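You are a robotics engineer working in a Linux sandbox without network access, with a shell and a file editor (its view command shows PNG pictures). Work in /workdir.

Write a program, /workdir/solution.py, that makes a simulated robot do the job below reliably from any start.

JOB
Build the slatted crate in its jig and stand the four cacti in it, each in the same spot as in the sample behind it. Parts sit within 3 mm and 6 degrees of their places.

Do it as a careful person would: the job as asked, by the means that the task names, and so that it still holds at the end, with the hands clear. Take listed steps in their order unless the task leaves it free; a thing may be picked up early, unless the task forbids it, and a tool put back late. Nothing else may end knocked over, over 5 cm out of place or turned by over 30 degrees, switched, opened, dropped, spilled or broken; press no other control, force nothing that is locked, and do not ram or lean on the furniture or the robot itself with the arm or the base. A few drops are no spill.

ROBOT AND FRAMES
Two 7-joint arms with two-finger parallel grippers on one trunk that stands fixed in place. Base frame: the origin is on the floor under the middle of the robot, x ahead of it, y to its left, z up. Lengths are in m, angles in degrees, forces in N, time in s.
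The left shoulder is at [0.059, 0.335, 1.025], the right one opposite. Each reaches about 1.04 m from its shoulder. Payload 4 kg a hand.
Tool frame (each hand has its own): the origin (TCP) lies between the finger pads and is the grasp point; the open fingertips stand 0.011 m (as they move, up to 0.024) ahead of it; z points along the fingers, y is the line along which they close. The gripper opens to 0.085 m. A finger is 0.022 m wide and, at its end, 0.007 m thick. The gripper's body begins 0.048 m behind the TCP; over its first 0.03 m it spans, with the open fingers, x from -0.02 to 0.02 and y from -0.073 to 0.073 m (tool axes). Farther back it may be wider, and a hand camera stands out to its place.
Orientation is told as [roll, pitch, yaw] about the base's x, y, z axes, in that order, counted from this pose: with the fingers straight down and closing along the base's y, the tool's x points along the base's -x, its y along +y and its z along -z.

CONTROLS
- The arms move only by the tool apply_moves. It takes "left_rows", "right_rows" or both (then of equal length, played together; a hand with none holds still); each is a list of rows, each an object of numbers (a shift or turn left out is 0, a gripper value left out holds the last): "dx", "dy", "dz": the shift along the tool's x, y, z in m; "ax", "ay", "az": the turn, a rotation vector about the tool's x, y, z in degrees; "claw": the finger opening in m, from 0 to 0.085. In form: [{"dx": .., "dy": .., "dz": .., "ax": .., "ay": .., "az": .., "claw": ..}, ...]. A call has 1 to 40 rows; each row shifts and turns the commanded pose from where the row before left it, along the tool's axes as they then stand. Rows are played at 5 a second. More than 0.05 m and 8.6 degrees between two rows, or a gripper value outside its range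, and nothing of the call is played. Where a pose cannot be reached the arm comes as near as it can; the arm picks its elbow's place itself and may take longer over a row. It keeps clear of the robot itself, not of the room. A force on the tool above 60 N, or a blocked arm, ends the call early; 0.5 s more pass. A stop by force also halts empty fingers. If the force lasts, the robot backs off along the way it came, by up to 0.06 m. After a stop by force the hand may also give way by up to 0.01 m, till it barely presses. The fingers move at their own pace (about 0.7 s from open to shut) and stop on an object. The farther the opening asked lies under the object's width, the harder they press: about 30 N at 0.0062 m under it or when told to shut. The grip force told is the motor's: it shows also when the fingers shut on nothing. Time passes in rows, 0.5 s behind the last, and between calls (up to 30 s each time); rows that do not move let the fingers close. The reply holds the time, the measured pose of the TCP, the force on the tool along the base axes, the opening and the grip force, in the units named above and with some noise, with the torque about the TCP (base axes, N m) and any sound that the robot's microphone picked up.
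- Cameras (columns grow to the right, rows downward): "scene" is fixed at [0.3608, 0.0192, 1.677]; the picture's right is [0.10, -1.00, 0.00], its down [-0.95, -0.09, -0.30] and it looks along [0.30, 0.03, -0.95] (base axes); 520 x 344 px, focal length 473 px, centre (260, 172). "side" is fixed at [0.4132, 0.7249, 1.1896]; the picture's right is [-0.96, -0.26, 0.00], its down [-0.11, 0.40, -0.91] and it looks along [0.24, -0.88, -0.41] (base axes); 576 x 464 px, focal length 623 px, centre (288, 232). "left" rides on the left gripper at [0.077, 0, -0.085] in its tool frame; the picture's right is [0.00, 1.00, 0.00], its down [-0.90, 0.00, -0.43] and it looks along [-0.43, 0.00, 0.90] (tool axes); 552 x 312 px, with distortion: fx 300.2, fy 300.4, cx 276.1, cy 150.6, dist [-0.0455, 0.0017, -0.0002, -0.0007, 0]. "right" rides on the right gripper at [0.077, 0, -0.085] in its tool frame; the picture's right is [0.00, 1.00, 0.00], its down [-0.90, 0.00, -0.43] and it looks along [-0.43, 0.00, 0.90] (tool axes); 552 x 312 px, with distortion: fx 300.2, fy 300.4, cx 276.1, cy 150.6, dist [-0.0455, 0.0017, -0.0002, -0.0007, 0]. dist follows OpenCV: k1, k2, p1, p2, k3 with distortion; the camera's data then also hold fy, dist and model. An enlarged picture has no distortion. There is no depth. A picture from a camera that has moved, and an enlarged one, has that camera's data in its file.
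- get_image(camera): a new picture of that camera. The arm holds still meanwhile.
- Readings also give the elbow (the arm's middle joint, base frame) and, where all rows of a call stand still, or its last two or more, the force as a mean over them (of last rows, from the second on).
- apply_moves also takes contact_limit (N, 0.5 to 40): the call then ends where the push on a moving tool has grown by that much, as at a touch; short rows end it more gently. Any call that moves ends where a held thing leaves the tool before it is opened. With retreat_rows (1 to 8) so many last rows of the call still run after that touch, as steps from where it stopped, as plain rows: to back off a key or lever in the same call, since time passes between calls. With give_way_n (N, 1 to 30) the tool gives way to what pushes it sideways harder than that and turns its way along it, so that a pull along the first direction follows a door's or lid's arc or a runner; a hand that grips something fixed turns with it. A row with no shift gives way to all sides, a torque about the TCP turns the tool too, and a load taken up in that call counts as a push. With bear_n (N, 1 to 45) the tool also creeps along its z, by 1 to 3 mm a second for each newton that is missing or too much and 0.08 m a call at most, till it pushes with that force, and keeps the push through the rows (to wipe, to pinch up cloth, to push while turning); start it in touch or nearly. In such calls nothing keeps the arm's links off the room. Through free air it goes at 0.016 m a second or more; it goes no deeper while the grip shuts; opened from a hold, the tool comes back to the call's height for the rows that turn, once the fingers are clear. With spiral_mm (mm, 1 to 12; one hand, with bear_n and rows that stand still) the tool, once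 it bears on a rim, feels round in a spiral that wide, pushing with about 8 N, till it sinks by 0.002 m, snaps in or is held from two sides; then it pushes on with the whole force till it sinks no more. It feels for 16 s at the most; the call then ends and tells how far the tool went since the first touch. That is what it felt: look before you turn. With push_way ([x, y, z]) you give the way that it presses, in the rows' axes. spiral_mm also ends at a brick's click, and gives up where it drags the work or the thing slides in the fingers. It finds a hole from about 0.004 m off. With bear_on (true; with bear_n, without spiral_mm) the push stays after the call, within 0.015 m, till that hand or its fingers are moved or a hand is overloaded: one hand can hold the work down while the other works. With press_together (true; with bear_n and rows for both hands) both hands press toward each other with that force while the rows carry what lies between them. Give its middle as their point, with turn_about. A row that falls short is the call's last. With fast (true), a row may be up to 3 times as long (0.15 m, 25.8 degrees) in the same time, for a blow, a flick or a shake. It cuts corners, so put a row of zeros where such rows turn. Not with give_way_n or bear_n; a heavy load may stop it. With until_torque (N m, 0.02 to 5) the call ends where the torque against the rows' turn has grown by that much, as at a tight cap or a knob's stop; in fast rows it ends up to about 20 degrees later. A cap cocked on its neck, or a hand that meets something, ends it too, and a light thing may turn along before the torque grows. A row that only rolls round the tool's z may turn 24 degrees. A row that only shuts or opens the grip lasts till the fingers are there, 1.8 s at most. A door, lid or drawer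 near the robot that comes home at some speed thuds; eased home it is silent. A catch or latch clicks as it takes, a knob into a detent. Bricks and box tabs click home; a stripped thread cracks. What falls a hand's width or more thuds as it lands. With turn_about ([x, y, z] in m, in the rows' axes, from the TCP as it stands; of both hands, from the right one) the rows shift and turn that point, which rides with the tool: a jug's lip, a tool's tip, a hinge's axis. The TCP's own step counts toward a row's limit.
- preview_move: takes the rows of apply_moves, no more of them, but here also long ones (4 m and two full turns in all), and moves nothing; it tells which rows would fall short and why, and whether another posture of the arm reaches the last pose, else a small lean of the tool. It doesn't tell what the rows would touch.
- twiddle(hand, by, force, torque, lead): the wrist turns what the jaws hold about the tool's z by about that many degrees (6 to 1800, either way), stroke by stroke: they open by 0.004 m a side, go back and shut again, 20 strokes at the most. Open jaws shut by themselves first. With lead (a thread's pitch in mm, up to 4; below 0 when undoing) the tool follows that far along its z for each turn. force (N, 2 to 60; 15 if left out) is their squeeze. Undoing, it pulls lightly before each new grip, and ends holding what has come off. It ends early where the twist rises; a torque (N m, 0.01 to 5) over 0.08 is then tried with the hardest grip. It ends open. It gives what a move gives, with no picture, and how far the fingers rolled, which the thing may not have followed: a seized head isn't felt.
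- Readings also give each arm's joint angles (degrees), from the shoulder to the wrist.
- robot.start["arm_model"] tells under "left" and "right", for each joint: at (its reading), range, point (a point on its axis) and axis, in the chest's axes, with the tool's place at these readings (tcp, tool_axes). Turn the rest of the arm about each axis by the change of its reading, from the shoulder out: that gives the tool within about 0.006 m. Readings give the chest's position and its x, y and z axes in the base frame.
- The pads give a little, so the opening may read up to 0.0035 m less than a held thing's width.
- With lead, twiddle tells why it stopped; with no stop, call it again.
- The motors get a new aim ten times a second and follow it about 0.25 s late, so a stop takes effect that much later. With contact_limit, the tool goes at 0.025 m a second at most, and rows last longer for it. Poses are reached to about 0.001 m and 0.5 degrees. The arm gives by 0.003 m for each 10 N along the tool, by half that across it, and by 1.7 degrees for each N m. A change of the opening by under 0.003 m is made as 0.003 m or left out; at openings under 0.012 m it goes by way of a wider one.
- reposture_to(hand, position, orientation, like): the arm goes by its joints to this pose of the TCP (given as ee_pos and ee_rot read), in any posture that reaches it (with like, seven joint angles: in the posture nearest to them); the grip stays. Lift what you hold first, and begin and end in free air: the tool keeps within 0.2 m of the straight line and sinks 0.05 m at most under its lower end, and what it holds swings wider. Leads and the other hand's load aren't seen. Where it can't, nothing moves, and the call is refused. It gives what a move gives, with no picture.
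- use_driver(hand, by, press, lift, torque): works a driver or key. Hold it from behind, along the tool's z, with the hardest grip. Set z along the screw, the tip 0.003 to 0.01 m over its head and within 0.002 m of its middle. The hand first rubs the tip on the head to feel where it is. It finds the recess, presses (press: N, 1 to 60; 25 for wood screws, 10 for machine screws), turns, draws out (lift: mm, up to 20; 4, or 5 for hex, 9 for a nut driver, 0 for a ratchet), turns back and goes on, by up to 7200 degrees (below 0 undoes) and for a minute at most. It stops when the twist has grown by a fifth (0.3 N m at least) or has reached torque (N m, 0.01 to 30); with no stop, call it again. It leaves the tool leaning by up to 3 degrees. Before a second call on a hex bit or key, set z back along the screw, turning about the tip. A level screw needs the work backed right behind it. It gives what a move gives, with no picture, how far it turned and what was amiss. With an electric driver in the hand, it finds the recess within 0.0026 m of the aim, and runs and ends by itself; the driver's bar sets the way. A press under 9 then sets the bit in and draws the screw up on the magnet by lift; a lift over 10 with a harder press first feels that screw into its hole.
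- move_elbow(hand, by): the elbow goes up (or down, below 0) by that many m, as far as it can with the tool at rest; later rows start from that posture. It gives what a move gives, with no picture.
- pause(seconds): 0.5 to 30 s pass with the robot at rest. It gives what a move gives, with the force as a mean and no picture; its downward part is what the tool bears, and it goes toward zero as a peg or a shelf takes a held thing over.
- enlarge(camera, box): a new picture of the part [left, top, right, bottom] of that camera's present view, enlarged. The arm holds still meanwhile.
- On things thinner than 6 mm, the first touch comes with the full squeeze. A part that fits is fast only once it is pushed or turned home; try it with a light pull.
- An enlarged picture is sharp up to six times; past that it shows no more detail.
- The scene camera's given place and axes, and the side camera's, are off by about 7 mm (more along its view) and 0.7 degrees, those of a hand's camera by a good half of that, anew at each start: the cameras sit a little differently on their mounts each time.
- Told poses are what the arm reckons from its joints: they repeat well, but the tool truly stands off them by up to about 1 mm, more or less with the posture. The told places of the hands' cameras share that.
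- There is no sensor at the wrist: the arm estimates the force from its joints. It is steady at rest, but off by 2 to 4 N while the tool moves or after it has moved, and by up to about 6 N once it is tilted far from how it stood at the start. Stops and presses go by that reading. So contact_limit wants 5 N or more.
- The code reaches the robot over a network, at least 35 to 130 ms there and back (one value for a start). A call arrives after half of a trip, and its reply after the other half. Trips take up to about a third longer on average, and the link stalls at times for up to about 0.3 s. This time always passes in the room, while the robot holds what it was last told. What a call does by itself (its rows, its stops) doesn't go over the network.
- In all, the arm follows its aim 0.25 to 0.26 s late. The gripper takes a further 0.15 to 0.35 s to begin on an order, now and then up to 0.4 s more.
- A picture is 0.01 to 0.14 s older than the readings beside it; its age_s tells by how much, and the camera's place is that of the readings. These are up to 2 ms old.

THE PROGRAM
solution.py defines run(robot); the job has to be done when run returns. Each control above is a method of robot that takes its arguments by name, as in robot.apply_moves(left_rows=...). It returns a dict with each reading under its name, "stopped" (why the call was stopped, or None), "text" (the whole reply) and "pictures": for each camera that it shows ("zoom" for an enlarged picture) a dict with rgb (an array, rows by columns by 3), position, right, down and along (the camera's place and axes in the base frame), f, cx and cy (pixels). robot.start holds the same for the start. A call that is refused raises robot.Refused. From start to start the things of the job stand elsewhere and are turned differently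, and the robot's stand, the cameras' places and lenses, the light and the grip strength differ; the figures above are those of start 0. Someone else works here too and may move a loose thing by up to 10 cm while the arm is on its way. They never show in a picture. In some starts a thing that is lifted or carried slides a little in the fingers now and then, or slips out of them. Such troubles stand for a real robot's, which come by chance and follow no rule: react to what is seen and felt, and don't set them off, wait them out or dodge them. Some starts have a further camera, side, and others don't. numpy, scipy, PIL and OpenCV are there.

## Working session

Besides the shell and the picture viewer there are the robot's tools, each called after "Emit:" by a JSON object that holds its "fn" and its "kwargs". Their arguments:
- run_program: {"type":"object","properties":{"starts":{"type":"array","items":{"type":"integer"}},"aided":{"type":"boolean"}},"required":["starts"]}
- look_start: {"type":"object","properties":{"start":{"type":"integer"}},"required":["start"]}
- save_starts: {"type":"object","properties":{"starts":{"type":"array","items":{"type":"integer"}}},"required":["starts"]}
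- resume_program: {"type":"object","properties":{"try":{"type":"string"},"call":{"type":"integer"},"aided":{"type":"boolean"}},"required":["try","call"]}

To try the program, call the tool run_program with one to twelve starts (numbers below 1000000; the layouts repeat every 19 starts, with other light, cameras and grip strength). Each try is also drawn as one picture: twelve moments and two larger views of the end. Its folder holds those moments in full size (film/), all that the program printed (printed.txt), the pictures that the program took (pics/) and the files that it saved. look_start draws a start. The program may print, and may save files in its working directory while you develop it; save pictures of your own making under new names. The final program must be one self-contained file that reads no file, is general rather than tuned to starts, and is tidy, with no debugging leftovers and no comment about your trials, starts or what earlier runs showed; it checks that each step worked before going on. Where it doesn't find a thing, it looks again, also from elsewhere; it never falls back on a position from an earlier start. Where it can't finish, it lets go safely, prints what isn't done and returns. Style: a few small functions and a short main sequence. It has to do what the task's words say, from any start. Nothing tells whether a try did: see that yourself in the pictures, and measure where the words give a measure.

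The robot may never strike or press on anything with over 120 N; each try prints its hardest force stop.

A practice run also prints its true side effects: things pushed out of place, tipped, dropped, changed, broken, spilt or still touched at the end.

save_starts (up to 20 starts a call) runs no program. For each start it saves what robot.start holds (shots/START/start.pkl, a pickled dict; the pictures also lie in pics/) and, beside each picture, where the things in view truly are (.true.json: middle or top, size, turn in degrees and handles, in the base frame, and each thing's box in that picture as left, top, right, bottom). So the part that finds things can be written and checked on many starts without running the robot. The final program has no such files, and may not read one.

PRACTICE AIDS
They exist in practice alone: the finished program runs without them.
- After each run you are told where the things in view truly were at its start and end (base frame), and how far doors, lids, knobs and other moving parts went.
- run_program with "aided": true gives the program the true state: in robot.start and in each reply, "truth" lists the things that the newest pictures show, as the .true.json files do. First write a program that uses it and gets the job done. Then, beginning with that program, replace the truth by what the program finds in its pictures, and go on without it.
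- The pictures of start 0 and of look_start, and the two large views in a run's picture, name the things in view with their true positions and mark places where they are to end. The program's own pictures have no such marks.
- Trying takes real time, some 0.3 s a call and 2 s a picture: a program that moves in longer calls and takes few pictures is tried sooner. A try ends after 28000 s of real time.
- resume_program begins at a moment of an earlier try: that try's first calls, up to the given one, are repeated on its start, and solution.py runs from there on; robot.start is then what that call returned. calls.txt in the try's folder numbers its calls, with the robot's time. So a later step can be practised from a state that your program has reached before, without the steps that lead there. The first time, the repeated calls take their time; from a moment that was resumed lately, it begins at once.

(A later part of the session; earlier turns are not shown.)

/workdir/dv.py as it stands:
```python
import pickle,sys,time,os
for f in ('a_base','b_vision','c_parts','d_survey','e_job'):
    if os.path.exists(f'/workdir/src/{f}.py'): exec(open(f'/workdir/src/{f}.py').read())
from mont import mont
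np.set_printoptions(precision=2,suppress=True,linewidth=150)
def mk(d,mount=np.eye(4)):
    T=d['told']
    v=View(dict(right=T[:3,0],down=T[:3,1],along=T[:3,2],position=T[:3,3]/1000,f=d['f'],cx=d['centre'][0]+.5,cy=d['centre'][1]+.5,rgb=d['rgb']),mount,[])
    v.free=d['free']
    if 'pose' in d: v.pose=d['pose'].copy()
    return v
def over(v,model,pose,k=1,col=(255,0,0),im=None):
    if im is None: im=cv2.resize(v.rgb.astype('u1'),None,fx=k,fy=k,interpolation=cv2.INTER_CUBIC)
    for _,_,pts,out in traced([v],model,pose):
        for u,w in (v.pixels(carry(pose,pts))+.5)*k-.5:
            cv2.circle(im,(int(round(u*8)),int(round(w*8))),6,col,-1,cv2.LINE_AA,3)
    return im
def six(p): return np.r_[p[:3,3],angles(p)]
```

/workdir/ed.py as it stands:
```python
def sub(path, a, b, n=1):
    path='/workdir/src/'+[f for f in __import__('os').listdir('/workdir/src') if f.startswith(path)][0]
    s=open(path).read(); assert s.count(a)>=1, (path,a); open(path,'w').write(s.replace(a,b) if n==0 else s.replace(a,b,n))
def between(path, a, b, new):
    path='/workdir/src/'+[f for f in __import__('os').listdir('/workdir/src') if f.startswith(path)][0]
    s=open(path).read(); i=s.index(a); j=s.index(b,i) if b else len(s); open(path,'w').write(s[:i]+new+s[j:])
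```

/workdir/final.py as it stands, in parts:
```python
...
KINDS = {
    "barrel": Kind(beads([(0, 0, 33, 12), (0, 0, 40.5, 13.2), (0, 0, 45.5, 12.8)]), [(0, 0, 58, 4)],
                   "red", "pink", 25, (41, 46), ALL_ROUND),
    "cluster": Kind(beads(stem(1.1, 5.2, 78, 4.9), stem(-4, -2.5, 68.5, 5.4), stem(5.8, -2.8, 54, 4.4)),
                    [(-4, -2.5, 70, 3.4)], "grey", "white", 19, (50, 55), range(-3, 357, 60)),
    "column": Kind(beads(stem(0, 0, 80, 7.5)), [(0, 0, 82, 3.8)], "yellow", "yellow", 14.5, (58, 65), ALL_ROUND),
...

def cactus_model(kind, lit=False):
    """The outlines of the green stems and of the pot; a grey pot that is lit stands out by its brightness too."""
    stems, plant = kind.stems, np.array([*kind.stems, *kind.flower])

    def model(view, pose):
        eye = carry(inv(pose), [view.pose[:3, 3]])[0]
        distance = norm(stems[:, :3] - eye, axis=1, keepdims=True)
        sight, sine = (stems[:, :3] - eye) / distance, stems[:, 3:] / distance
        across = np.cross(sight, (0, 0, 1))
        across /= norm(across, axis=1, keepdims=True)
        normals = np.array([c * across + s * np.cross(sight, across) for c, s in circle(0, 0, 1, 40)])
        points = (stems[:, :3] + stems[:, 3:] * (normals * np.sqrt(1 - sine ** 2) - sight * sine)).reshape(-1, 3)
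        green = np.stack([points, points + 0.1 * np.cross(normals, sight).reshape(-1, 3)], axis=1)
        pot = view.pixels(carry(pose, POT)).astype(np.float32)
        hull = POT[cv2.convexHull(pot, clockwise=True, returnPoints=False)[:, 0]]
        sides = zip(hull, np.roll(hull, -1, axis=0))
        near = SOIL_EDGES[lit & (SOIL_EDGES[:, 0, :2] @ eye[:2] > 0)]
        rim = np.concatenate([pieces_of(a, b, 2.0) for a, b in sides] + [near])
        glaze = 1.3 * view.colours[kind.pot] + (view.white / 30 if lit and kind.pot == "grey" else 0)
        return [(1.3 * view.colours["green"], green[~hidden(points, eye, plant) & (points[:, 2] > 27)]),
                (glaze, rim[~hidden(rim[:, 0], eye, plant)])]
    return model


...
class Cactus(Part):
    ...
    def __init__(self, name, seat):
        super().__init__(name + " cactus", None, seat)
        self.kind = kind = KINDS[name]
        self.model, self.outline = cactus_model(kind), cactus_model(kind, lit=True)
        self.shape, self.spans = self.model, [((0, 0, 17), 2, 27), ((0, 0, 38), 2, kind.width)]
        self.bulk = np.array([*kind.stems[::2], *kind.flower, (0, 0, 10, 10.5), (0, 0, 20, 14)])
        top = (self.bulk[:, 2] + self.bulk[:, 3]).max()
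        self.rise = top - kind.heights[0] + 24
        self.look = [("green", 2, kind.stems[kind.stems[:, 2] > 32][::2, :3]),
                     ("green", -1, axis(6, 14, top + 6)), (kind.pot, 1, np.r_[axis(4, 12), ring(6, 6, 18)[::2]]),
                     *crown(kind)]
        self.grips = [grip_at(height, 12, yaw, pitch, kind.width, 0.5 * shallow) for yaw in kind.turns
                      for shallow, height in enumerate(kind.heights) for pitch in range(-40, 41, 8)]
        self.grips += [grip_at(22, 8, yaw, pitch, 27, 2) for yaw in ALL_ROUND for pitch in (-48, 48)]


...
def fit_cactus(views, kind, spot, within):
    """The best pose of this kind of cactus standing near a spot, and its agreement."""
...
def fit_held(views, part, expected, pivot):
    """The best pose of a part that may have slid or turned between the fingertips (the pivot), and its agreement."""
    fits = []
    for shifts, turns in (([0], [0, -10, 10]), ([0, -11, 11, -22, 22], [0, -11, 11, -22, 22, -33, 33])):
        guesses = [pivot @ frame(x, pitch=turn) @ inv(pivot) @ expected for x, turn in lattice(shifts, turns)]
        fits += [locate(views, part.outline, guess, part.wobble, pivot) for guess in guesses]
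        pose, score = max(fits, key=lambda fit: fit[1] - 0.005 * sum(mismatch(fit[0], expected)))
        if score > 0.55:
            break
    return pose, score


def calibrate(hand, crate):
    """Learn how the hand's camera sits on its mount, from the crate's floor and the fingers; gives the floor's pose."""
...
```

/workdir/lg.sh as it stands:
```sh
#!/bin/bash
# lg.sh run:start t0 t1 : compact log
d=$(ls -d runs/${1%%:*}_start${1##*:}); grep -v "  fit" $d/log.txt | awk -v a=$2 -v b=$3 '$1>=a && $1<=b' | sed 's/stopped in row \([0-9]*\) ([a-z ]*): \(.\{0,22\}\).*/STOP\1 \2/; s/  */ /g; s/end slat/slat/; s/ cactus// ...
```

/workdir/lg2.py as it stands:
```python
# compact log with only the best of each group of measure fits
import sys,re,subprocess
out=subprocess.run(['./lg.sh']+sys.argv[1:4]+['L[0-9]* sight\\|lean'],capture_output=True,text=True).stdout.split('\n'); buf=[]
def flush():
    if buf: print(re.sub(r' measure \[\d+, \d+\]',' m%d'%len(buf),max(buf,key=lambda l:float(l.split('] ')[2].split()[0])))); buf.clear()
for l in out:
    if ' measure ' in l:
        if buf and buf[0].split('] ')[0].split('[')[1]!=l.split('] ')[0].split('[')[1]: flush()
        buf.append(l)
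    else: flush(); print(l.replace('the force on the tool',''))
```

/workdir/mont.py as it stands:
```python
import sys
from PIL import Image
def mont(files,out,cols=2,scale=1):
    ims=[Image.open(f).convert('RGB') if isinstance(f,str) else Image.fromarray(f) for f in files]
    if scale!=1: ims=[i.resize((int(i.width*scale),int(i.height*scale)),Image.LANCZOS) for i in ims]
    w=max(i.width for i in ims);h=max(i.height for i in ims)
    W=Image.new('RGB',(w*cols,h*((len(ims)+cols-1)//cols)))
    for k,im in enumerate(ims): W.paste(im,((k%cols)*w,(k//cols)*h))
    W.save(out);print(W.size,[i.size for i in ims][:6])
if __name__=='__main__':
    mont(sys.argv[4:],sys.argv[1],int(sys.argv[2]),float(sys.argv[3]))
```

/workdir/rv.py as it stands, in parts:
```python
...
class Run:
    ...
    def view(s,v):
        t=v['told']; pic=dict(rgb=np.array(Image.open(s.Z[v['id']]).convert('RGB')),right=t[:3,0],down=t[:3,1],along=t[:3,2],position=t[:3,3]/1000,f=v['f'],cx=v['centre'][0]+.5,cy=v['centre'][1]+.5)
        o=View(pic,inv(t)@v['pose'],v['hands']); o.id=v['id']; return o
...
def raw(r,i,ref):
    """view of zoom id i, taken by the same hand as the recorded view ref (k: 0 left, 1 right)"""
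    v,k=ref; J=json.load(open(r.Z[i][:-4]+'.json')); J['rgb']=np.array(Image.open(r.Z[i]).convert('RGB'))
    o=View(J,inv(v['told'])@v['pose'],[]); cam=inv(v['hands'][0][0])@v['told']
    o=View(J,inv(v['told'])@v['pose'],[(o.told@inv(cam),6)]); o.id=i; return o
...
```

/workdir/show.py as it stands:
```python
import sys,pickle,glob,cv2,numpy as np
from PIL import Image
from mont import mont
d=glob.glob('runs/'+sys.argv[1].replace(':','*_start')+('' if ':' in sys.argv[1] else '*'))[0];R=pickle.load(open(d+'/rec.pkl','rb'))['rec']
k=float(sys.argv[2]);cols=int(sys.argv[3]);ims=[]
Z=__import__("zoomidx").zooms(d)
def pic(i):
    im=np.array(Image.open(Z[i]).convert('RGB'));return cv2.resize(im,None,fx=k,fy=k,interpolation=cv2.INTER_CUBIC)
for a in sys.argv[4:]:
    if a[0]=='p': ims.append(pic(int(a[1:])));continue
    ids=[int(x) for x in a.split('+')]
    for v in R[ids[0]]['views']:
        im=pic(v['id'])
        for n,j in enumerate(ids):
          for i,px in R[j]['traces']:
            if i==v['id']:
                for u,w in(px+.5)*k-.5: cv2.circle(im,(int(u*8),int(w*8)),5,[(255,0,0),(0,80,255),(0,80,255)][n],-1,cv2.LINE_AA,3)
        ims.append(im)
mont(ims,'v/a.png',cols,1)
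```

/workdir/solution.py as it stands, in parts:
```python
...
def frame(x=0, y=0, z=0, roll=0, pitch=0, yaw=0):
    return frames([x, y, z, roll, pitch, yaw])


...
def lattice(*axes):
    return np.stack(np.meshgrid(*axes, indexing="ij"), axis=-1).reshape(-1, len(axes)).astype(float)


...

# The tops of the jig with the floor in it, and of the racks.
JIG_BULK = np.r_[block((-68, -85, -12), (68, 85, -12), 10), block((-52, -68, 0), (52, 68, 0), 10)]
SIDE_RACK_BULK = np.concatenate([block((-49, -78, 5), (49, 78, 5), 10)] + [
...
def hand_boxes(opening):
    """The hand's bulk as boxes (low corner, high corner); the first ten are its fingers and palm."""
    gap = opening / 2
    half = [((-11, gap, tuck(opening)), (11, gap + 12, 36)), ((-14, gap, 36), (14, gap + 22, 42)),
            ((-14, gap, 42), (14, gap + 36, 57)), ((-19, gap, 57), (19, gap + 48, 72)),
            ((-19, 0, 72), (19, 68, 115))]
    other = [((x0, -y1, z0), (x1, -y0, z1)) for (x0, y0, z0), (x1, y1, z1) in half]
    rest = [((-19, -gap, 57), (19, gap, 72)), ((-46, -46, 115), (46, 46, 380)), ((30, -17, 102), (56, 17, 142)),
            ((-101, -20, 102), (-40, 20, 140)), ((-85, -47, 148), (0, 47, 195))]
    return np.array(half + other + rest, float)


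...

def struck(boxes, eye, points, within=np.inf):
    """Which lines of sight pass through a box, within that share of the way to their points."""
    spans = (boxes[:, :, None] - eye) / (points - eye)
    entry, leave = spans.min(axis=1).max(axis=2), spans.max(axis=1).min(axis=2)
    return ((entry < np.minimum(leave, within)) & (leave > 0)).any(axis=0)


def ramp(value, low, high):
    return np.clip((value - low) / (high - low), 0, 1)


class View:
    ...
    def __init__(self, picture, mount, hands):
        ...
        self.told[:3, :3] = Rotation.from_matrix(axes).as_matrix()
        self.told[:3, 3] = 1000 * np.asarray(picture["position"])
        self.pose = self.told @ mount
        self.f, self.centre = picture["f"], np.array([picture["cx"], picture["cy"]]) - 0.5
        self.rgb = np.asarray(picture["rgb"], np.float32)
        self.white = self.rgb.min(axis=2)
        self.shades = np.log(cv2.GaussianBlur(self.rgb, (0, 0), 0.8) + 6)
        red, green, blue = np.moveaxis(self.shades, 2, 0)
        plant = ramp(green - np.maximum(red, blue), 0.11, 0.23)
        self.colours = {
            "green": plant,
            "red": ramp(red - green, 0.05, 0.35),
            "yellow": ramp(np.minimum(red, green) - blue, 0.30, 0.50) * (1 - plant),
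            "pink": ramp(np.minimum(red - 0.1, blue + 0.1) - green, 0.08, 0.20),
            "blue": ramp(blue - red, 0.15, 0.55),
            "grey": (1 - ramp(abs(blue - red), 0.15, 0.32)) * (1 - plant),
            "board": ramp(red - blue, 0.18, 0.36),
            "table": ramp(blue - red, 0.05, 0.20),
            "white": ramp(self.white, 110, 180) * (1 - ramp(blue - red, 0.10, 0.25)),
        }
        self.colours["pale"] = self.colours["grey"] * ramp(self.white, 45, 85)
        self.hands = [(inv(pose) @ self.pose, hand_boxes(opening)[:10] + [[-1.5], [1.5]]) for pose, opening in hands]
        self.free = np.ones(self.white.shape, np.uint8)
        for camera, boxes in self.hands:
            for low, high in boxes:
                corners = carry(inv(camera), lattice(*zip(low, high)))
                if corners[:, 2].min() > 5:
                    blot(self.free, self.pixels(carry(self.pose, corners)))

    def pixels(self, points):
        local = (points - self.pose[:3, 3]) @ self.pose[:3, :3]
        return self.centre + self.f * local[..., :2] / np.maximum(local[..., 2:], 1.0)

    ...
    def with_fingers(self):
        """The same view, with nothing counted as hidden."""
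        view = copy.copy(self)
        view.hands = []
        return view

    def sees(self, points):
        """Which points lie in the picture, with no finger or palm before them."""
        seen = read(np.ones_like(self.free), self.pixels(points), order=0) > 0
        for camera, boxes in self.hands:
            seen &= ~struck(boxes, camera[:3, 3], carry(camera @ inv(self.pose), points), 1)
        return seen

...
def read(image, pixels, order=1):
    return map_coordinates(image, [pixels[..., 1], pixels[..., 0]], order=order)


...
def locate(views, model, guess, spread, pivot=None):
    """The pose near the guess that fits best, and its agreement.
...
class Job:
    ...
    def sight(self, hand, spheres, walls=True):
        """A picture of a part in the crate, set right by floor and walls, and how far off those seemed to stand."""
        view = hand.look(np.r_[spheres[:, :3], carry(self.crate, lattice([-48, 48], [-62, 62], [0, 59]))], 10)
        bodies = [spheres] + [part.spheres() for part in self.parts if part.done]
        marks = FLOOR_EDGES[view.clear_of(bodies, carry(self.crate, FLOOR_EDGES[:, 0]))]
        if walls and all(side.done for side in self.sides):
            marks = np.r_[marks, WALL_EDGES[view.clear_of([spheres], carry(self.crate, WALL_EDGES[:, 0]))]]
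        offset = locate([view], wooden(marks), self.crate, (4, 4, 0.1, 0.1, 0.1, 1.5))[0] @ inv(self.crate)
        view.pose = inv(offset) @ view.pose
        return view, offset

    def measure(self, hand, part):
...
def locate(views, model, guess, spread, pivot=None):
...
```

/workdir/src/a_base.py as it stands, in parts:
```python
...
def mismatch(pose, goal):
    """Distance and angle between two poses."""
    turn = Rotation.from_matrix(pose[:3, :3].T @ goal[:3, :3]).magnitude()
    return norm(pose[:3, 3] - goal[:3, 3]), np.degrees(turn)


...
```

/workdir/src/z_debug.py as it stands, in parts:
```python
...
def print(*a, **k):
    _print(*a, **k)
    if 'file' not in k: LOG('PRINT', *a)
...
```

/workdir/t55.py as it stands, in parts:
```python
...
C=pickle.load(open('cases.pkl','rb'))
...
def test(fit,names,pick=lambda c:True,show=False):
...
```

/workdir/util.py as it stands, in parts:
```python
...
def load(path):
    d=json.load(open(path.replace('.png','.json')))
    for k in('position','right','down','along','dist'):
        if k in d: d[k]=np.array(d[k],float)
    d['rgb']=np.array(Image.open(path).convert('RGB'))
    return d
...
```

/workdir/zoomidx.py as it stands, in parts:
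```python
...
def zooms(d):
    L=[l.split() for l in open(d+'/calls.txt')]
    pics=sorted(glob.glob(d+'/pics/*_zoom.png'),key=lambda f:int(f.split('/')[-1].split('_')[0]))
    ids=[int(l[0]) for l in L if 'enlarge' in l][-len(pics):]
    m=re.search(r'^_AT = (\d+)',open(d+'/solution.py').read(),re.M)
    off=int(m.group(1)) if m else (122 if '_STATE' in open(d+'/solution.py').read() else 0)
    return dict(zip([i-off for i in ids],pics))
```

```bash
cd /workdir && python lg2.py 034:23 778 882 | cut -c1-190; grep "would meet" runs/034_start23/log.txt | head -3 | cut -c1-420; grep -c "would meet" runs/03[34]_start*/log.txt;  python show.py 034:23 1.3 2 237; python lg2.py 034:28 917 1100 | cut -c1-150
```

```text
 778 L143 judge [475, 477] barrel d [0.6 -0.5 1.5 -0.8 -0.4 -0.6] 0.57 [661.3 -18.4 740.4 -0.8 -0.4 -28.8] true [661. -17. 769.] top 798 yaw -64.0 tilt 0
 778 state 477 column
 778 plan column 5.4 right [0 -40. -7.] [0 -40. -37.2] 14.5 [695.9 -63.8 738.9] 1.5s
 798 L144 look_ov [484] column d [2. -1.5 0.6 0 0 5.7] 0.91 [918. -164.1 730.6 0 0 13.6] true [914. -162. 772.] top 813 yaw -148.0 tilt 0
 804 #486 r 8 [910.1 -163.6 797.1] F [-1.2, -1.5, -0.7] w 25.6 g 0.1 
 805 #487 r [910.2 -163.6 797.4] F [-1.1, -1.3, -0.6] w 14.5 g 15.9 
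 820 #494 l [485.7 162.4 1040.9] F [0.5, 1.5, -1.2] w 6.1 g 0.0 left hand out of reach, approached as far as the arm can: row 8 (row 8: the arm would meet the other arm; 
 822 L157 m38 column d [6.8 1.5 2.4 -0.3 1.1 8.3] 0.46 [688.3 -61. 817.3 0 1.2 -13.7] true [693. -61. 856.] top 898 yaw 171.0 tilt 1
 845 #501 l [486. 163.5 1040.3] F [0.4, 0.6, -0.6] w 6.1 g 0.1 left hand out of reach, approached as far as the arm can: row 1 (row 1: the arm would meet the other arm; s
 848 L187 m38 column d [-1.5 -0.2 0.8 -0.4 0.3 -2.4] 0.46 [692.7 -64.6 814.5 -0.1 1.6 -24.4] true [693. -61. 856.] top 898 yaw 171.0 tilt 1
 874 #507 r 7 [692.6 -57.9 812.3] F [-1.6, -1.3, 2.6] w 14.5 g 15.4 
 880 #510 r [692.4 -57.2 870.8] F [0.0, -0.2, -3.1] w 14.5 g 15.9 right hand out of reach, approached as far as the arm can: row 14 (row 14: the arm would meet the other 
 882 #512 l [487. 163.7 1040.7] F [0.1, 0.9, -1.3] w 6.1 g 0.1 left hand out of reach, approached as far as the arm can: row 1 (row 1: the arm would meet the other arm; s

  760   #464 apply l  [ 491.3  -46.2 1023.5] F [1.2, 0.3, -1.1] w 6.1 g 0.0  left hand out of reach, approached as far as the arm can: row 17 (row 17: the arm would meet the other arm; short by 0.008 m and 1.0 degrees) [37.1, 35.1, -33.8, 75.5, 49.7, 77.6, 81.6]
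  820   #494 apply l  [ 485.7  162.4 1040.9] F [0.5, 1.5, -1.2] w 6.1 g 0.0  left hand out of reach, approached as far as the arm can: row 8 (row 8: the arm would meet the other arm; short by 0.004 m and 0.0 degrees) [-0.9, 19.2, -39.6, 90.6, 24.8, 69.0, 115.7]
  845   #501 apply l  [ 486.   163.5 1040.3] F [0.4, 0.6, -0.6] w 6.1 g 0.1  left hand out of reach, approached as far as the arm can: row 1 (row 1: the arm would meet the other arm; short by 0.027 m and 2.0 degrees) [-1.3, 19.1, -39.7, 90.8, 24.7, 68.8, 116.0]
runs/033_start21/log.txt:0
runs/033_start22/log.txt:0
runs/033_start24/log.txt:0
runs/033_start25/log.txt:0
runs/034_start23/log.txt:10
runs/034_start27/log.txt:0
runs/034_start28/log.txt:2
runs/034_start32/log.txt:0
(1436, 410) [(718, 410), (718, 410)]
 917 L169 judge [564, 566] cluster d [-0.6 -0.7 2.3 -2.8 -0.1 -12.4] 0.31 [659.9 -62. 741. -2.8 -0.1 -104.4] true [661. -62. 779.] top 818 yaw -92.0 t
 917 state 566 saguaro
 917 plan saguaro 1.2 right [0 16. -187.4] [0 16. -186.5] 12.5 [695.6 -16.6 738.8] 0.6s
 931 L170 look_ov [573] saguaro d [0.7 0.6 0 -0.2 0.1 -1.6] 0.64 [814. -274.8 730. -0.2 0.1 179.9] true [814. -275. 777.] top 823 yaw -178.0 tilt 0
 935 #575 r 8 [810.9 -274.5 807.1] F [-1.5, 0.0, 0.4] w 25.3 g 0.2 
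 937 #576 r [810.8 -274.6 807.1] F [-1.4, -0.2, 0.5] w 12.0 g 25.5 
 960 L173 m38 saguaro d [0.2 -0.3 -1. 0.1 1.1 11.8] 0.55 [696.6 -17.1 814.1 0.1 1.1 -165.5] true [696. -17. 862.] top 908 yaw -175.0 tilt 0
 990 #590 r 7 [693.1 -15.7 819.7] F [-1.0, 1.6, 1.0] w 12.0 g 25.7 
 992 #591 r 7 [693.2 -15.8 816.1] F [-1.5, 2.0, 1.5] w 12.0 g 26.1 STOP8  
 994 #592 r [693.2 -15.8 816.1] F [-1.4, 2.0, 1.3] w 18.9 g 0.0 
 998 L213 judge [595, 597] saguaro d [1.9 -1.1 -1.5 -0.8 -1.1 -3.9] 0.57 [693.5 -16. 737.3 -0.8 -1.1 -169.5] true [695. -17. 786.] top 832 yaw -175.0 
 1025 L216 judge [610, 612] barrel d [0.1 0.6 0 0.4 -0.5 7.4] 0.61 [660.7 -16.1 739.8 -0.7 -0.9 -3. ] true [660. -16. 769.] top 798 yaw -143.0 tilt 0
 1025 L217 judge [610, 612] column d [0.3 -0.7 -0.3 -0.8 -0.5 -0.5] 0.85 [695.3 -62.2 740.9 -0.6 -0.1 -14.7] true [695. -62. 781.] top 822 yaw -26.0 t
 1025 L218 judge [610, 612] cluster d [2.7 0.6 -3.5 0.7 -2.4 9.5] 0.28 [659.6 -64.6 737.5 -2. -2. -94.8] true [661. -62. 779.] top 818 yaw -92.0 tilt 
 1025 L219 judge [610, 612] saguaro d [-3.7 0 1.2 -0.1 3.1 -4.3] 0.72 [697.2 -15.4 738.5 -0.8 1.9 -173.9] true [695. -17. 786.] top 832 yaw -175.0 til
 1025 state 612 cluster
 1025 plan cluster 4.6 right [-1.2 5.5 -167.5] [0 8. -156.4] 19 [660.6 -62.6 738.8] 1.0s
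 1043 L220 look_ov [619] cluster d [-0.9 -0.3 0 0 -0.2 20.1] 0.41 [659.8 -61. 741.1 -2.6 0.7 -84.4] true [661. -62. 779.] top 818 yaw -92.0 tilt 0
 1048 #621 r 8 [660.9 -62.1 802.6] F [-0.1, -1.7, -0.1] w 29.6 g 0.1 
 1050 #622 r [661. -62.1 802.8] F [0.0, -1.8, -0.2] w 17.9 g 25.5 
 1070 L223 m3 cluster d [-0.7 1.1 -1.7 -0.1 -0.3 -1.2] 0.79 [661.3 -63.7 812.3 -0.3 -0.3 -94.6] true [661. -63. 852.] top 892 yaw -91.0 tilt 1
 1076 #635 r 7 [656.8 -62.8 804.6] F [-1.3, 1.5, 0.8] w 17.9 g 25.8 
 1078 #636 r 7 [657.9 -62.1 802.5] F [0.6, 1.4, 2.1] w 17.9 g 25.7 STOP7  
 1080 #637 r [656.9 -62.8 802.5] F [-1.1, 1.7, 3.5] w 25.3 g 0.0 
 1085 L228 judge [640, 642] cluster d [0.4 -2.2 -1.2 -0.8 0.2 19.5] 0.48 [658.4 -62.8 737.6 -0.8 0.2 -75.1] true [659. -63. 779.] top 818 yaw -91.0 ti
```

View /workdir/v/a.png

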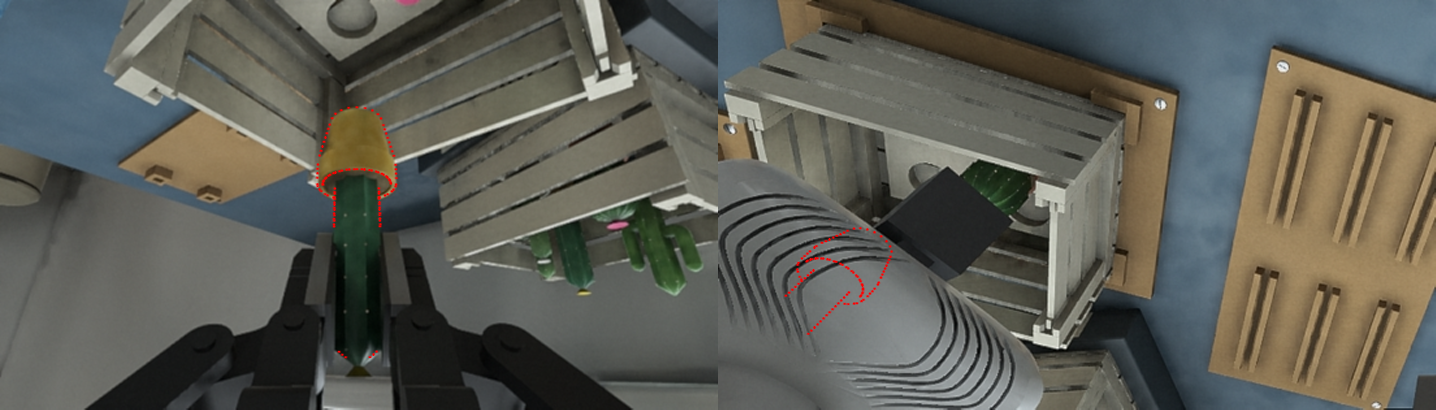

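```bash
cd /workdir && python show.py 034:28 1.3 2 169 218 220; python - <<'E'
import glob,re,collections,numpy as np
S=collections.defaultdict(list)
for f in glob.glob('/workdir/runs/0[23][3478]_start*/log.txt'):
    for l in open(f):
        w=l.split()
        if len(w)>3 and w[2] in('judge','look_ov'): S[w[2],l.split('] ')[1].split(' d ')[0]].append(float(l.split('] ')[2].split()[0]))
for k,v in sorted(S.items()): print(k,len(v),np.percentile(v,[0,10,50]).round(2))
E
```

```text
(1436, 1230) [(718, 410), (718, 410), (718, 410), (718, 410), (718, 410)]
('judge', 'barrel cactus') 28 [0.52 0.62 0.73]
('judge', 'cluster cactus') 30 [0.28 0.41 0.54]
('judge', 'column cactus') 28 [0.56 0.71 0.84]
('judge', 'end slat') 90 [0.6  0.65 0.71]
('judge', 'saguaro cactus') 29 [0.45 0.56 0.71]
('judge', 'side') 32 [0.78 0.8  0.88]
('look_ov', 'barrel cactus') 20 [0.   0.8  0.82]
('look_ov', 'cluster cactus') 24 [0.41 0.6  0.86]
('look_ov', 'column cactus') 20 [0.8  0.85 0.91]
('look_ov', 'end slat') 120 [0.64 0.94 0.99]
('look_ov', 'saguaro cactus') 21 [0.64 0.71 0.78]
('look_ov', 'side') 48 [0.18 0.94 0.99]
```

View /workdir/v/a.png

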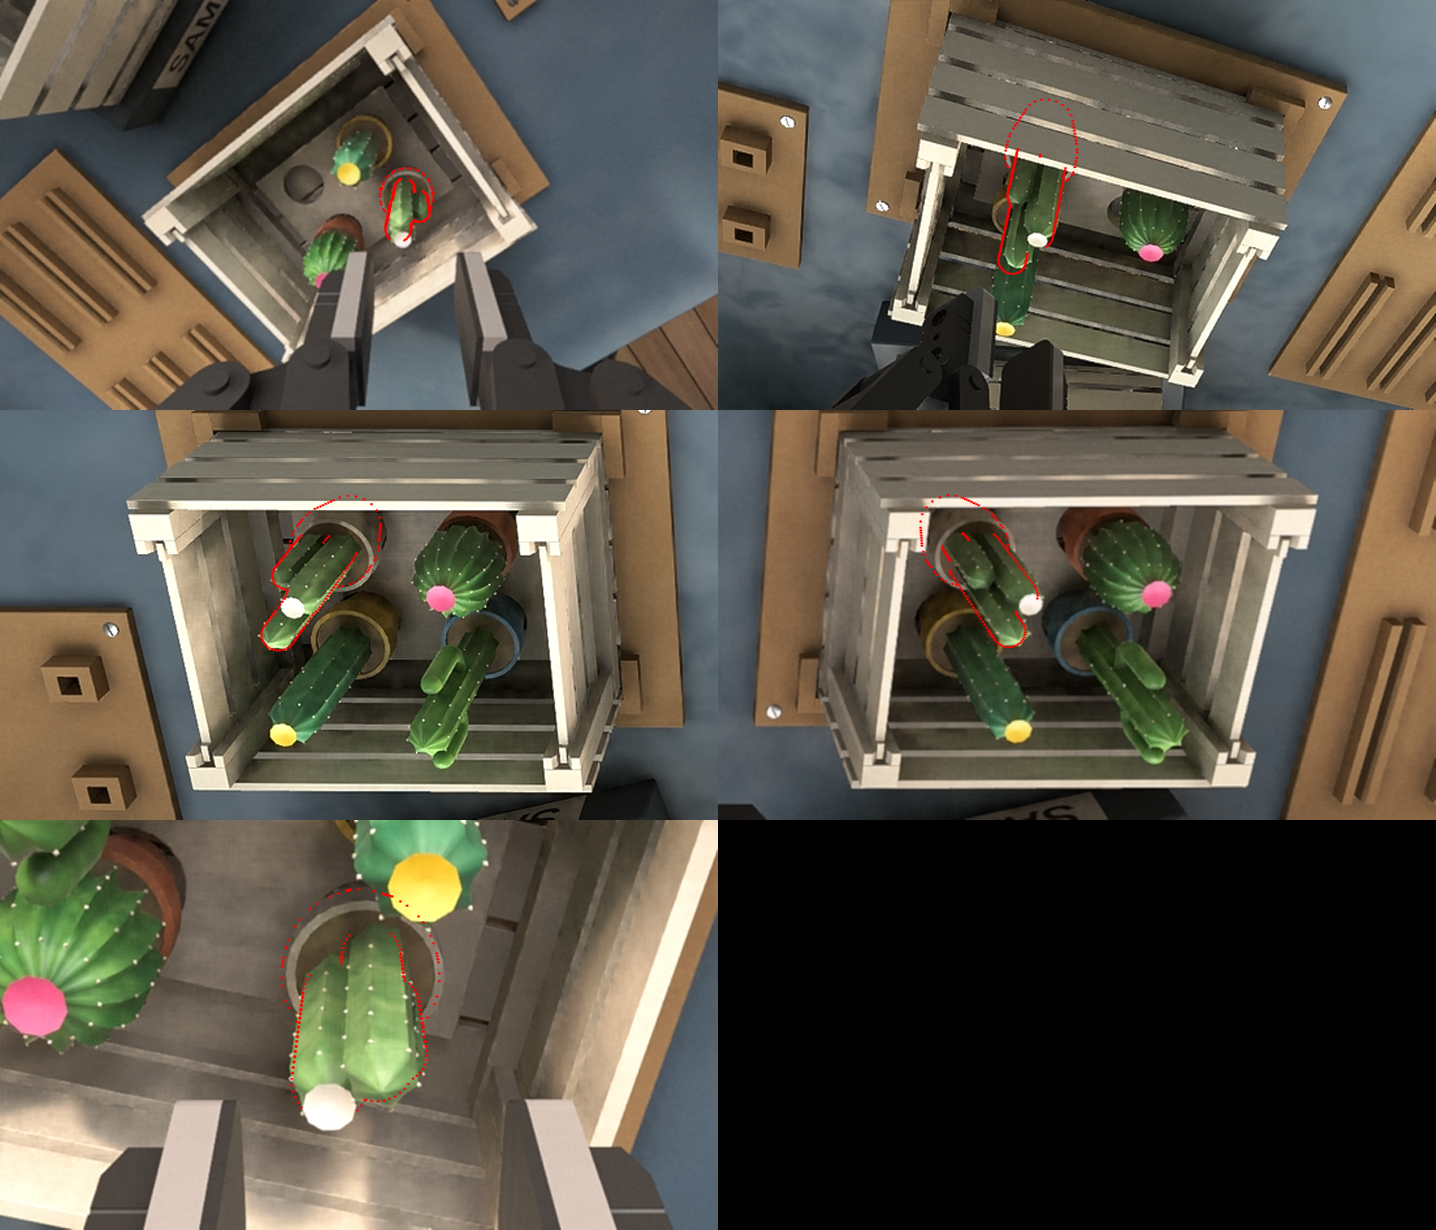

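```bash
cd /workdir && cat > t60.py <<'E'
from rv import *
rows=[]
for d in sorted(glob.glob('runs/0*_start*')):
    if int(d[5:8])<20 or not os.path.exists(d+'/rec.pkl') or '_STATE' in open(d+'/solution.py').read(): continue
    r=Run.__new__(Run); r.d=d; D=pickle.load(open(d+'/rec.pkl','rb')); r.rec=D['rec']; r.fits=D['fits']
    if not r.fits: continue
    r.Z=__import__('zoomidx').zooms(d)
    F=[f for f in r.fits if f['name']=='cluster' and f['truth']]
    T=[x for f in F for x in f['truth'] if 'cluster' in x['name']]
    if not T: continue
    c=1000*np.array(T[0]['centre']); f=min(F,key=lambda f:norm(f['spot'][:2]-c[:2]))
    fl=[x for R in r.rec for x in R['truth'] or [] if 'floor' in x['name']]
    y0=1000*fl[0]['centre'][1]
    R0=r.rec[0]
    for k in (0,1):
        v=r.view(f['views'][k]); p=v.pixels(c+lattice([-2,0,2],[-2,0,2],np.arange(0,20,2))); sh=np.array([read(v.shades[...,i],p) for i in range(3)]).T
        g=np.percentile(sh[:,1]-np.maximum(sh[:,0],sh[:,2]),[30,50])
        ids=sorted(r.Z); w=raw(r,ids[2+4*k+1],(f['views'][k],k)); p=w.pixels(np.array([678,y0,745])+lattice([-4,0,4],np.arange(-36,37,4),[0])); s=np.median([read(w.shades[...,i],p) for i in range(3)],axis=1)
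        rows.append([s[0]-s[1],s[2]-s[1],np.exp(s[1]),*g,np.median(sh[:,0]-sh[:,1]),np.median(sh[:,2]-sh[:,1])]); print(d[5:],k,np.array(rows[-1]))
A=np.array(rows); print(np.percentile(A,[0,50,100],axis=0)); print(np.corrcoef(A.T).round(2))
E
python t60.py | tail -42
```

```text
027_start10 0 [ -0.08  -0.02 240.98   0.35   0.37  -0.4   -0.38]
027_start10 1 [ -0.04  -0.03 214.02   0.31   0.32  -0.34  -0.34]
027_start16 0 [  0.     0.   260.76   0.31   0.32  -0.32  -0.33]
027_start16 1 [ -0.03  -0.05 223.18   0.3    0.34  -0.36  -0.34]
027_start17 0 [ -0.01  -0.08 225.95   0.31   0.33  -0.33  -0.39]
027_start17 1 [ -0.03  -0.07 245.84   0.3    0.33  -0.33  -0.37]
027_start4 0 [  0.02  -0.07 230.09   0.3    0.35  -0.35  -0.48]
027_start4 1 [  0.03  -0.1  226.67   0.28   0.29  -0.29  -0.38]
028_start11 0 [  0.    -0.07 253.49   0.27   0.29  -0.29  -0.48]
028_start11 1 [  0.    -0.08 259.56   0.27   0.29  -0.29  -0.48]
028_start12 0 [ -0.    -0.11 219.9    0.28   0.33  -0.33  -0.49]
028_start12 1 [ -0.    -0.08 260.7    0.3    0.32  -0.32  -0.46]
028_start13 0 [ -0.01  -0.04 244.53   0.33   0.35  -0.38  -0.36]
028_start13 1 [ -0.    -0.05 260.09   0.27   0.29  -0.29  -0.4 ]
028_start15 0 [ -0.    -0.06 223.91   0.16   0.25  -0.25  -0.34]
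028_start15 1 [ -0.02  -0.06 222.43   0.33   0.35  -0.35  -0.4 ]
033_start21 0 [  0.02  -0.12 243.24   0.25   0.27  -0.27  -0.5 ]
033_start21 1 [  0.07  -0.13 222.21   0.21   0.23  -0.23  -0.49]
033_start22 0 [ -0.03  -0.04 224.7    0.34   0.35  -0.35  -0.39]
033_start22 1 [ -0.11  -0.   228.26   0.32   0.35  -0.46  -0.35]
033_start24 0 [ -0.02  -0.03 233.26   0.3    0.31  -0.32  -0.35]
033_start24 1 [ -0.02  -0.03 221.32   0.32   0.34  -0.34  -0.37]
033_start25 0 [ -0.    -0.05 260.6    0.33   0.35  -0.35  -0.39]
033_start25 1 [  0.03  -0.08 239.27   0.29   0.31  -0.31  -0.37]
034_start23 0 [ -0.01  -0.06 220.63   0.37   0.39  -0.39  -0.42]
034_start23 1 [ -0.01  -0.06 194.58   0.33   0.34  -0.34  -0.36]
034_start27 0 [  0.    -0.01 260.46   0.17   0.28  -0.28  -0.42]
034_start27 1 [  0.    -0.03 260.81   0.28   0.3   -0.3   -0.46]
034_start28 0 [  0.04  -0.1  194.89   0.24   0.25  -0.25  -0.42]
034_start28 1 [  0.08  -0.1  190.51   0.23   0.26  -0.26  -0.47]
034_start32 0 [ -0.01  -0.07 238.73   0.35   0.37  -0.37  -0.43]
034_start32 1 [  0.    -0.02 260.56   0.28   0.29  -0.29  -0.46]
[[ -0.11  -0.13 190.51   0.16   0.23  -0.46  -0.5 ]
 [ -0.01  -0.06 229.63   0.31   0.33  -0.34  -0.39]
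 [  0.08   0.   260.81   0.37   0.39  -0.23  -0.33]]
[[ 1.   -0.58 -0.11 -0.52 -0.64  0.78 -0.53]
 [-0.58  1.    0.42  0.35  0.43 -0.49  0.53]
 [-0.11  0.42  1.    0.12  0.13 -0.11  0.  ]
 [-0.52  0.35  0.12  1.    0.92 -0.84  0.33]
 [-0.64  0.43  0.13  0.92  1.   -0.93  0.4 ]
 [ 0.78 -0.49 -0.11 -0.84 -0.93  1.   -0.47]
 [-0.53  0.53  0.    0.33  0.4  -0.47  1.  ]]
```

```bash
cd /workdir && python - <<'E'
from ed import *
sub('a','((-19, -gap, 57), (19, gap, 72)), ','')
sub('a','''"""The hand's bulk as boxes (low corner, high corner); the first ten are its fingers and palm."""''','''"""The hand's bulk as boxes (low corner, high corner)."""''')
between('a','def struck(','def ramp(','''def struck(boxes, eye, points, within=np.inf):
    """Which lines of sight run into a box, within that share of the way to their points."""
    spans = (boxes[:, :, None] - eye) / (points - eye)
    entry, leave = spans.min(axis=1).max(axis=2), spans.max(axis=1).min(axis=2)
    return ((0 < entry) & (entry < np.minimum(leave, within))).any(axis=0)


''')
sub('a','''        self.hands = [(inv(pose) @ self.pose, hand_boxes(opening)[:10] + [[-1.5], [1.5]]) for pose, opening in hands]''','''        # What blocks the view: boxes, with the camera's pose in their frame.
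        self.screens = [(inv(pose) @ self.pose, hand_boxes(opening) + [[-1.5], [1.5]]) for pose, opening in hands]''')
sub('a','in self.hands:','in self.screens:',0)
sub('a','view.hands = []','view.screens = []')
sub('a','with no finger or palm before them','with no screen before them')
sub('a','''
# The tops of the jig''','''WALL_BOXES = np.array([((x - 1.5, -66, -9), (x + 1.5, 66, 55)) for x in (-50.6, 50.6)]
                      + [((-50, y - 1.5, 0), (50, y + 1.5, 56)) for y in (-58, 58)])

# The tops of the jig''')
sub('e','''        view.pose = inv(offset) @ view.pose
''','''        view.pose = inv(offset) @ view.pose
        view.screens += [(inv(self.crate) @ view.pose, WALL_BOXES)] * walls
''')
sub('a','''plant = ramp(green - np.maximum(red, blue), 0.11, 0.23)''','''plant = ramp(green - (red + blue) / 2, 0.14, 0.28) * ramp(green - np.maximum(red, blue), 0.02, 0.10)
        if __import__("os").environ.get("OLD"): plant = ramp(green - np.maximum(red, blue), 0.11, 0.23)''')
E
cat > t61.py <<'E'
# offline judge fits of cacti
import sys,re
from t55 import *
J=[]
for d in sorted(glob.glob('runs/0*_start*')):
    if int(d[5:8])<27 or not os.path.exists(d+'/rec.pkl') or '_STATE' in open(d+'/solution.py').read(): continue
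    rec=pickle.load(open(d+'/rec.pkl','rb'))['rec']; Z=__import__('zoomidx').zooms(d)
    for l in open(d+'/log.txt'):
        w=l.split()
        if len(w)>2 and w[2]=='judge' and 'cactus' in l:
            i=int(w[1][1:]); R=rec[i]; key=R['name'].split()[0]; x=[x for x in R['truth'] if key in x['name']]
            crate=[Q for Q in rec[:i] if Q['name']=='marks' and Q['spread'][0]==4][-1]['guess']
            if x: J.append(dict(run=d[5:],i=i,name=key,views=R['views'],files=[Z[v['id']] for v in R['views']],guess=R['guess'],pivot=R['pivot'],old=R['pose'],truth=x[0],crate=crate))
import t55; t55.C[:]=J
def mk(which,walls):
    def f(c,V,part):
        for v in V: v.screens+=[(inv(c['crate'])@v.pose,WALL_BOXES)]*walls
        return locate(V,getattr(part,which),c['guess'],part.settle,c['pivot'])
    return f
f0=mk(sys.argv[1],int(sys.argv[2]))
def f(c,V,p): return f0(c,V,p)
if __name__=='__main__': test(f,['cluster','saguaro','column','barrel'],show=True)
E
export OMP_NUM_THREADS=1; echo OLD; OLD=1 python t61.py model 0 | grep -v " old [0-9]"; echo NEW model; python t61.py model 1 | grep -v " old [0-9]";  echo NEW outline; python t61.py outline 1 | grep -v " old [0-9]"
```

```text
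OLD
cluster new 30 med [-0.1  0.1  0.1  1.2] 68% [0.8 0.9 0.8 1.4] 95% [1.3 1.3 1.8 2.8]
   score [0.28 0.41 0.54]
saguaro new 29 med [-0.3  0.1  0.3  0.9] 68% [0.7 0.6 1.2 1.3] 95% [1.3 1.1 2.6 1.9]
   score [0.45 0.56 0.71]
column new 28 med [-0.1  0.1  2.7  0.7] 68% [0.5 0.6 0.7 1. ] 95% [1.4 1.1 1.7 2.2]
   score [0.66 0.73 0.84]
barrel new 28 med [-0.1  0.2  1.3  0.8] 68% [0.7 0.6 0.7 1.1] 95% [1.2 1.3 0.9 2. ]
   score [0.52 0.62 0.73]
NEW model
cluster new 30 med [-0.   0.4  0.1  0.9] 68% [0.7 0.7 0.7 1.2] 95% [1.3 1.3 1.9 1.5]
   score [0.53 0.56 0.63]
     034_start28 169 [ 0.4  0.1 -0.2  4.4] 0.69 tilt 0 old [ 0.8 -0.4  2.   2.8]
saguaro new 29 med [-0.2  0.1  0.7  0.7] 68% [0.6 0.6 1.  1.1] 95% [1.2 1.  2.2 1.9]
   score [0.44 0.55 0.65]
column new 28 med [-0.2  0.1  2.6  0.7] 68% [0.6 0.6 0.8 0.8] 95% [1.3 1.2 2.2 2.1]
   score [0.74 0.78 0.85]
barrel new 28 med [-0.1  0.2  1.1  0.8] 68% [0.7 0.6 0.4 1.1] 95% [1.2 1.2 0.8 1.7]
   score [0.73 0.77 0.81]
NEW outline
cluster new 30 med [0.1 0.3 0.5 0.6] 68% [0.7 0.6 0.4 0.7] 95% [1.4 1.3 0.8 1.1]
   score [0.63 0.67 0.76]
saguaro new 29 med [-0.2  0.1 -0.1  0.5] 68% [0.6 0.6 0.6 0.9] 95% [1.3 1.  1.9 1.6]
   score [0.5  0.53 0.64]
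column new 28 med [-0.3  0.1  1.9  0.7] 68% [0.6 0.6 0.5 0.9] 95% [1.5 1.2 1.1 2.1]
   score [0.72 0.76 0.84]
barrel new 28 med [-0.2  0.2  1.4  0.7] 68% [0.7 0.6 0.4 0.9] 95% [0.9 1.2 0.8 2. ]
   score [0.71 0.81 0.84]
```

```bash
cd /workdir && python - <<'E'
from ed import *
sub('c','''        self.model, self.outline = cactus_model(kind), cactus_model(kind, lit=True)
        self.shape, self.spans = self.model, [((0, 0, 17), 2, 27), ((0, 0, 38), 2, kind.width)]''','''        self.model = self.outline = cactus_model(kind, close=True)
        self.shape, self.spans = cactus_model(kind), [((0, 0, 17), 2, 27), ((0, 0, 38), 2, kind.width)]''')
sub('c','''def cactus_model(kind, lit=False):
    """The outlines of the green stems and of the pot; a grey pot that is lit stands out by its brightness too."""''','''def cactus_model(kind, close=False):
    """The outlines of the green stems and of the pot; for a close fit, also the soil's edge and a grey pot's sheen."""''')
sub('c','[lit &','[close &'); sub('c','if lit and','if close and')
between('d','''    fits = []
    for shifts, turns in''','''    return pose, score


def calibrate''','''    fits, wide = [], lattice([0, -11, 11, -22, 22] if part.flat else [0], [0, -11, 11, -22, 22, -33, 33])
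    for changes in (wide[:3], wide[3:]):
        guesses = [pivot @ frame(x, pitch=turn) @ inv(pivot) @ expected for x, turn in changes]
        fits += [locate(views, part.outline, guess, part.wobble, pivot) for guess in guesses]
        pose, score = max(fits, key=lambda fit: fit[1] - 0.005 * sum(mismatch(fit[0], expected)))
        if score > 0.52:
            break
''')
E
cat > t62.py <<'E'
from rv import *
from multiprocessing import Pool
def one(d):
    r=Run.__new__(Run); r.d=d; D=pickle.load(open(d+'/rec.pkl','rb')); r.Z=__import__('zoomidx').zooms(d); seen=set(); out=[]
    for f in D['fits']:
        k=tuple(f['spot'].round(1))
        if k in seen or len(seen)>=8: continue
        seen.add(k); V=[r.view(v) for v in f['views']]; w=3 if len(seen)<=4 else 10
        s=sorted([(fit_cactus(V,KINDS[n],f['spot'],w)[1],n) for n in KINDS])[::-1]; out.append((w,s[0][1],s[0][0],s[0][0]-s[1][0]))
    return out
ds=['runs/034_start28','runs/033_start21','runs/033_start22','runs/028_start15','runs/034_start23','runs/028_start11']
with Pool(2) as p: R=p.map(one,ds)
for d,o in zip(ds,R): print(d[5:],' '.join('%s%.2f/%.2f'%(n[:3],s,m) for w,n,s,m in o))
E
export OMP_NUM_THREADS=1; time OLD=1 python t62.py; python t62.py
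```

```text
034_start28 sag0.64/0.24 col0.61/0.25 bar0.38/0.10 clu0.54/0.21 bar0.81/0.47 col0.81/0.47 clu0.67/0.41 clu0.29/0.12
033_start21 sag0.60/0.23 col0.61/0.27 bar0.36/0.02 clu0.45/0.19 col0.80/0.46 bar0.82/0.38 clu0.68/0.40 clu0.23/0.05
033_start22 sag0.65/0.31 clu0.46/0.01 bar0.42/0.06 clu0.63/0.20 clu0.85/0.59 bar0.69/0.42 sag0.76/0.44 col0.62/0.27
028_start15 sag0.57/0.20 col0.61/0.28 bar0.40/0.05 clu0.62/0.40 sag0.63/0.29 col0.63/0.29 bar0.74/0.45 clu0.60/0.35
034_start23 sag0.63/0.24 col0.60/0.22 bar0.44/0.13 clu0.72/0.42 bar0.84/0.55 clu0.85/0.57 sag0.76/0.46 col0.90/0.49
028_start11 sag0.65/0.29 col0.57/0.16 bar0.32/0.05 clu0.54/0.27 bar0.84/0.64 clu0.80/0.51 sag0.78/0.41 col0.90/0.58
034_start28 sag0.63/0.25 col0.60/0.22 bar0.39/0.11 clu0.61/0.32 bar0.83/0.48 col0.81/0.38 clu0.70/0.41 clu0.24/0.06
033_start21 sag0.63/0.26 col0.61/0.25 bar0.37/0.05 clu0.54/0.22 col0.81/0.47 bar0.84/0.40 clu0.74/0.45 clu0.35/0.16
033_start22 sag0.65/0.32 clu0.46/0.01 bar0.41/0.06 clu0.63/0.30 clu0.85/0.60 bar0.71/0.43 sag0.79/0.39 col0.66/0.27
028_start15 sag0.57/0.20 col0.62/0.29 bar0.40/0.04 clu0.60/0.34 sag0.63/0.30 col0.63/0.28 bar0.74/0.46 clu0.60/0.34
034_start23 sag0.64/0.25 col0.59/0.22 bar0.44/0.09 clu0.72/0.42 bar0.83/0.53 clu0.85/0.56 sag0.77/0.46 col0.89/0.48
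028_start11 sag0.64/0.30 col0.57/0.17 bar0.34/0.07 clu0.54/0.30 bar0.84/0.63 clu0.79/0.50 sag0.78/0.42 col0.90/0.59
real	0m57.250s
user	1m50.238s
sys	0m0.592s
```

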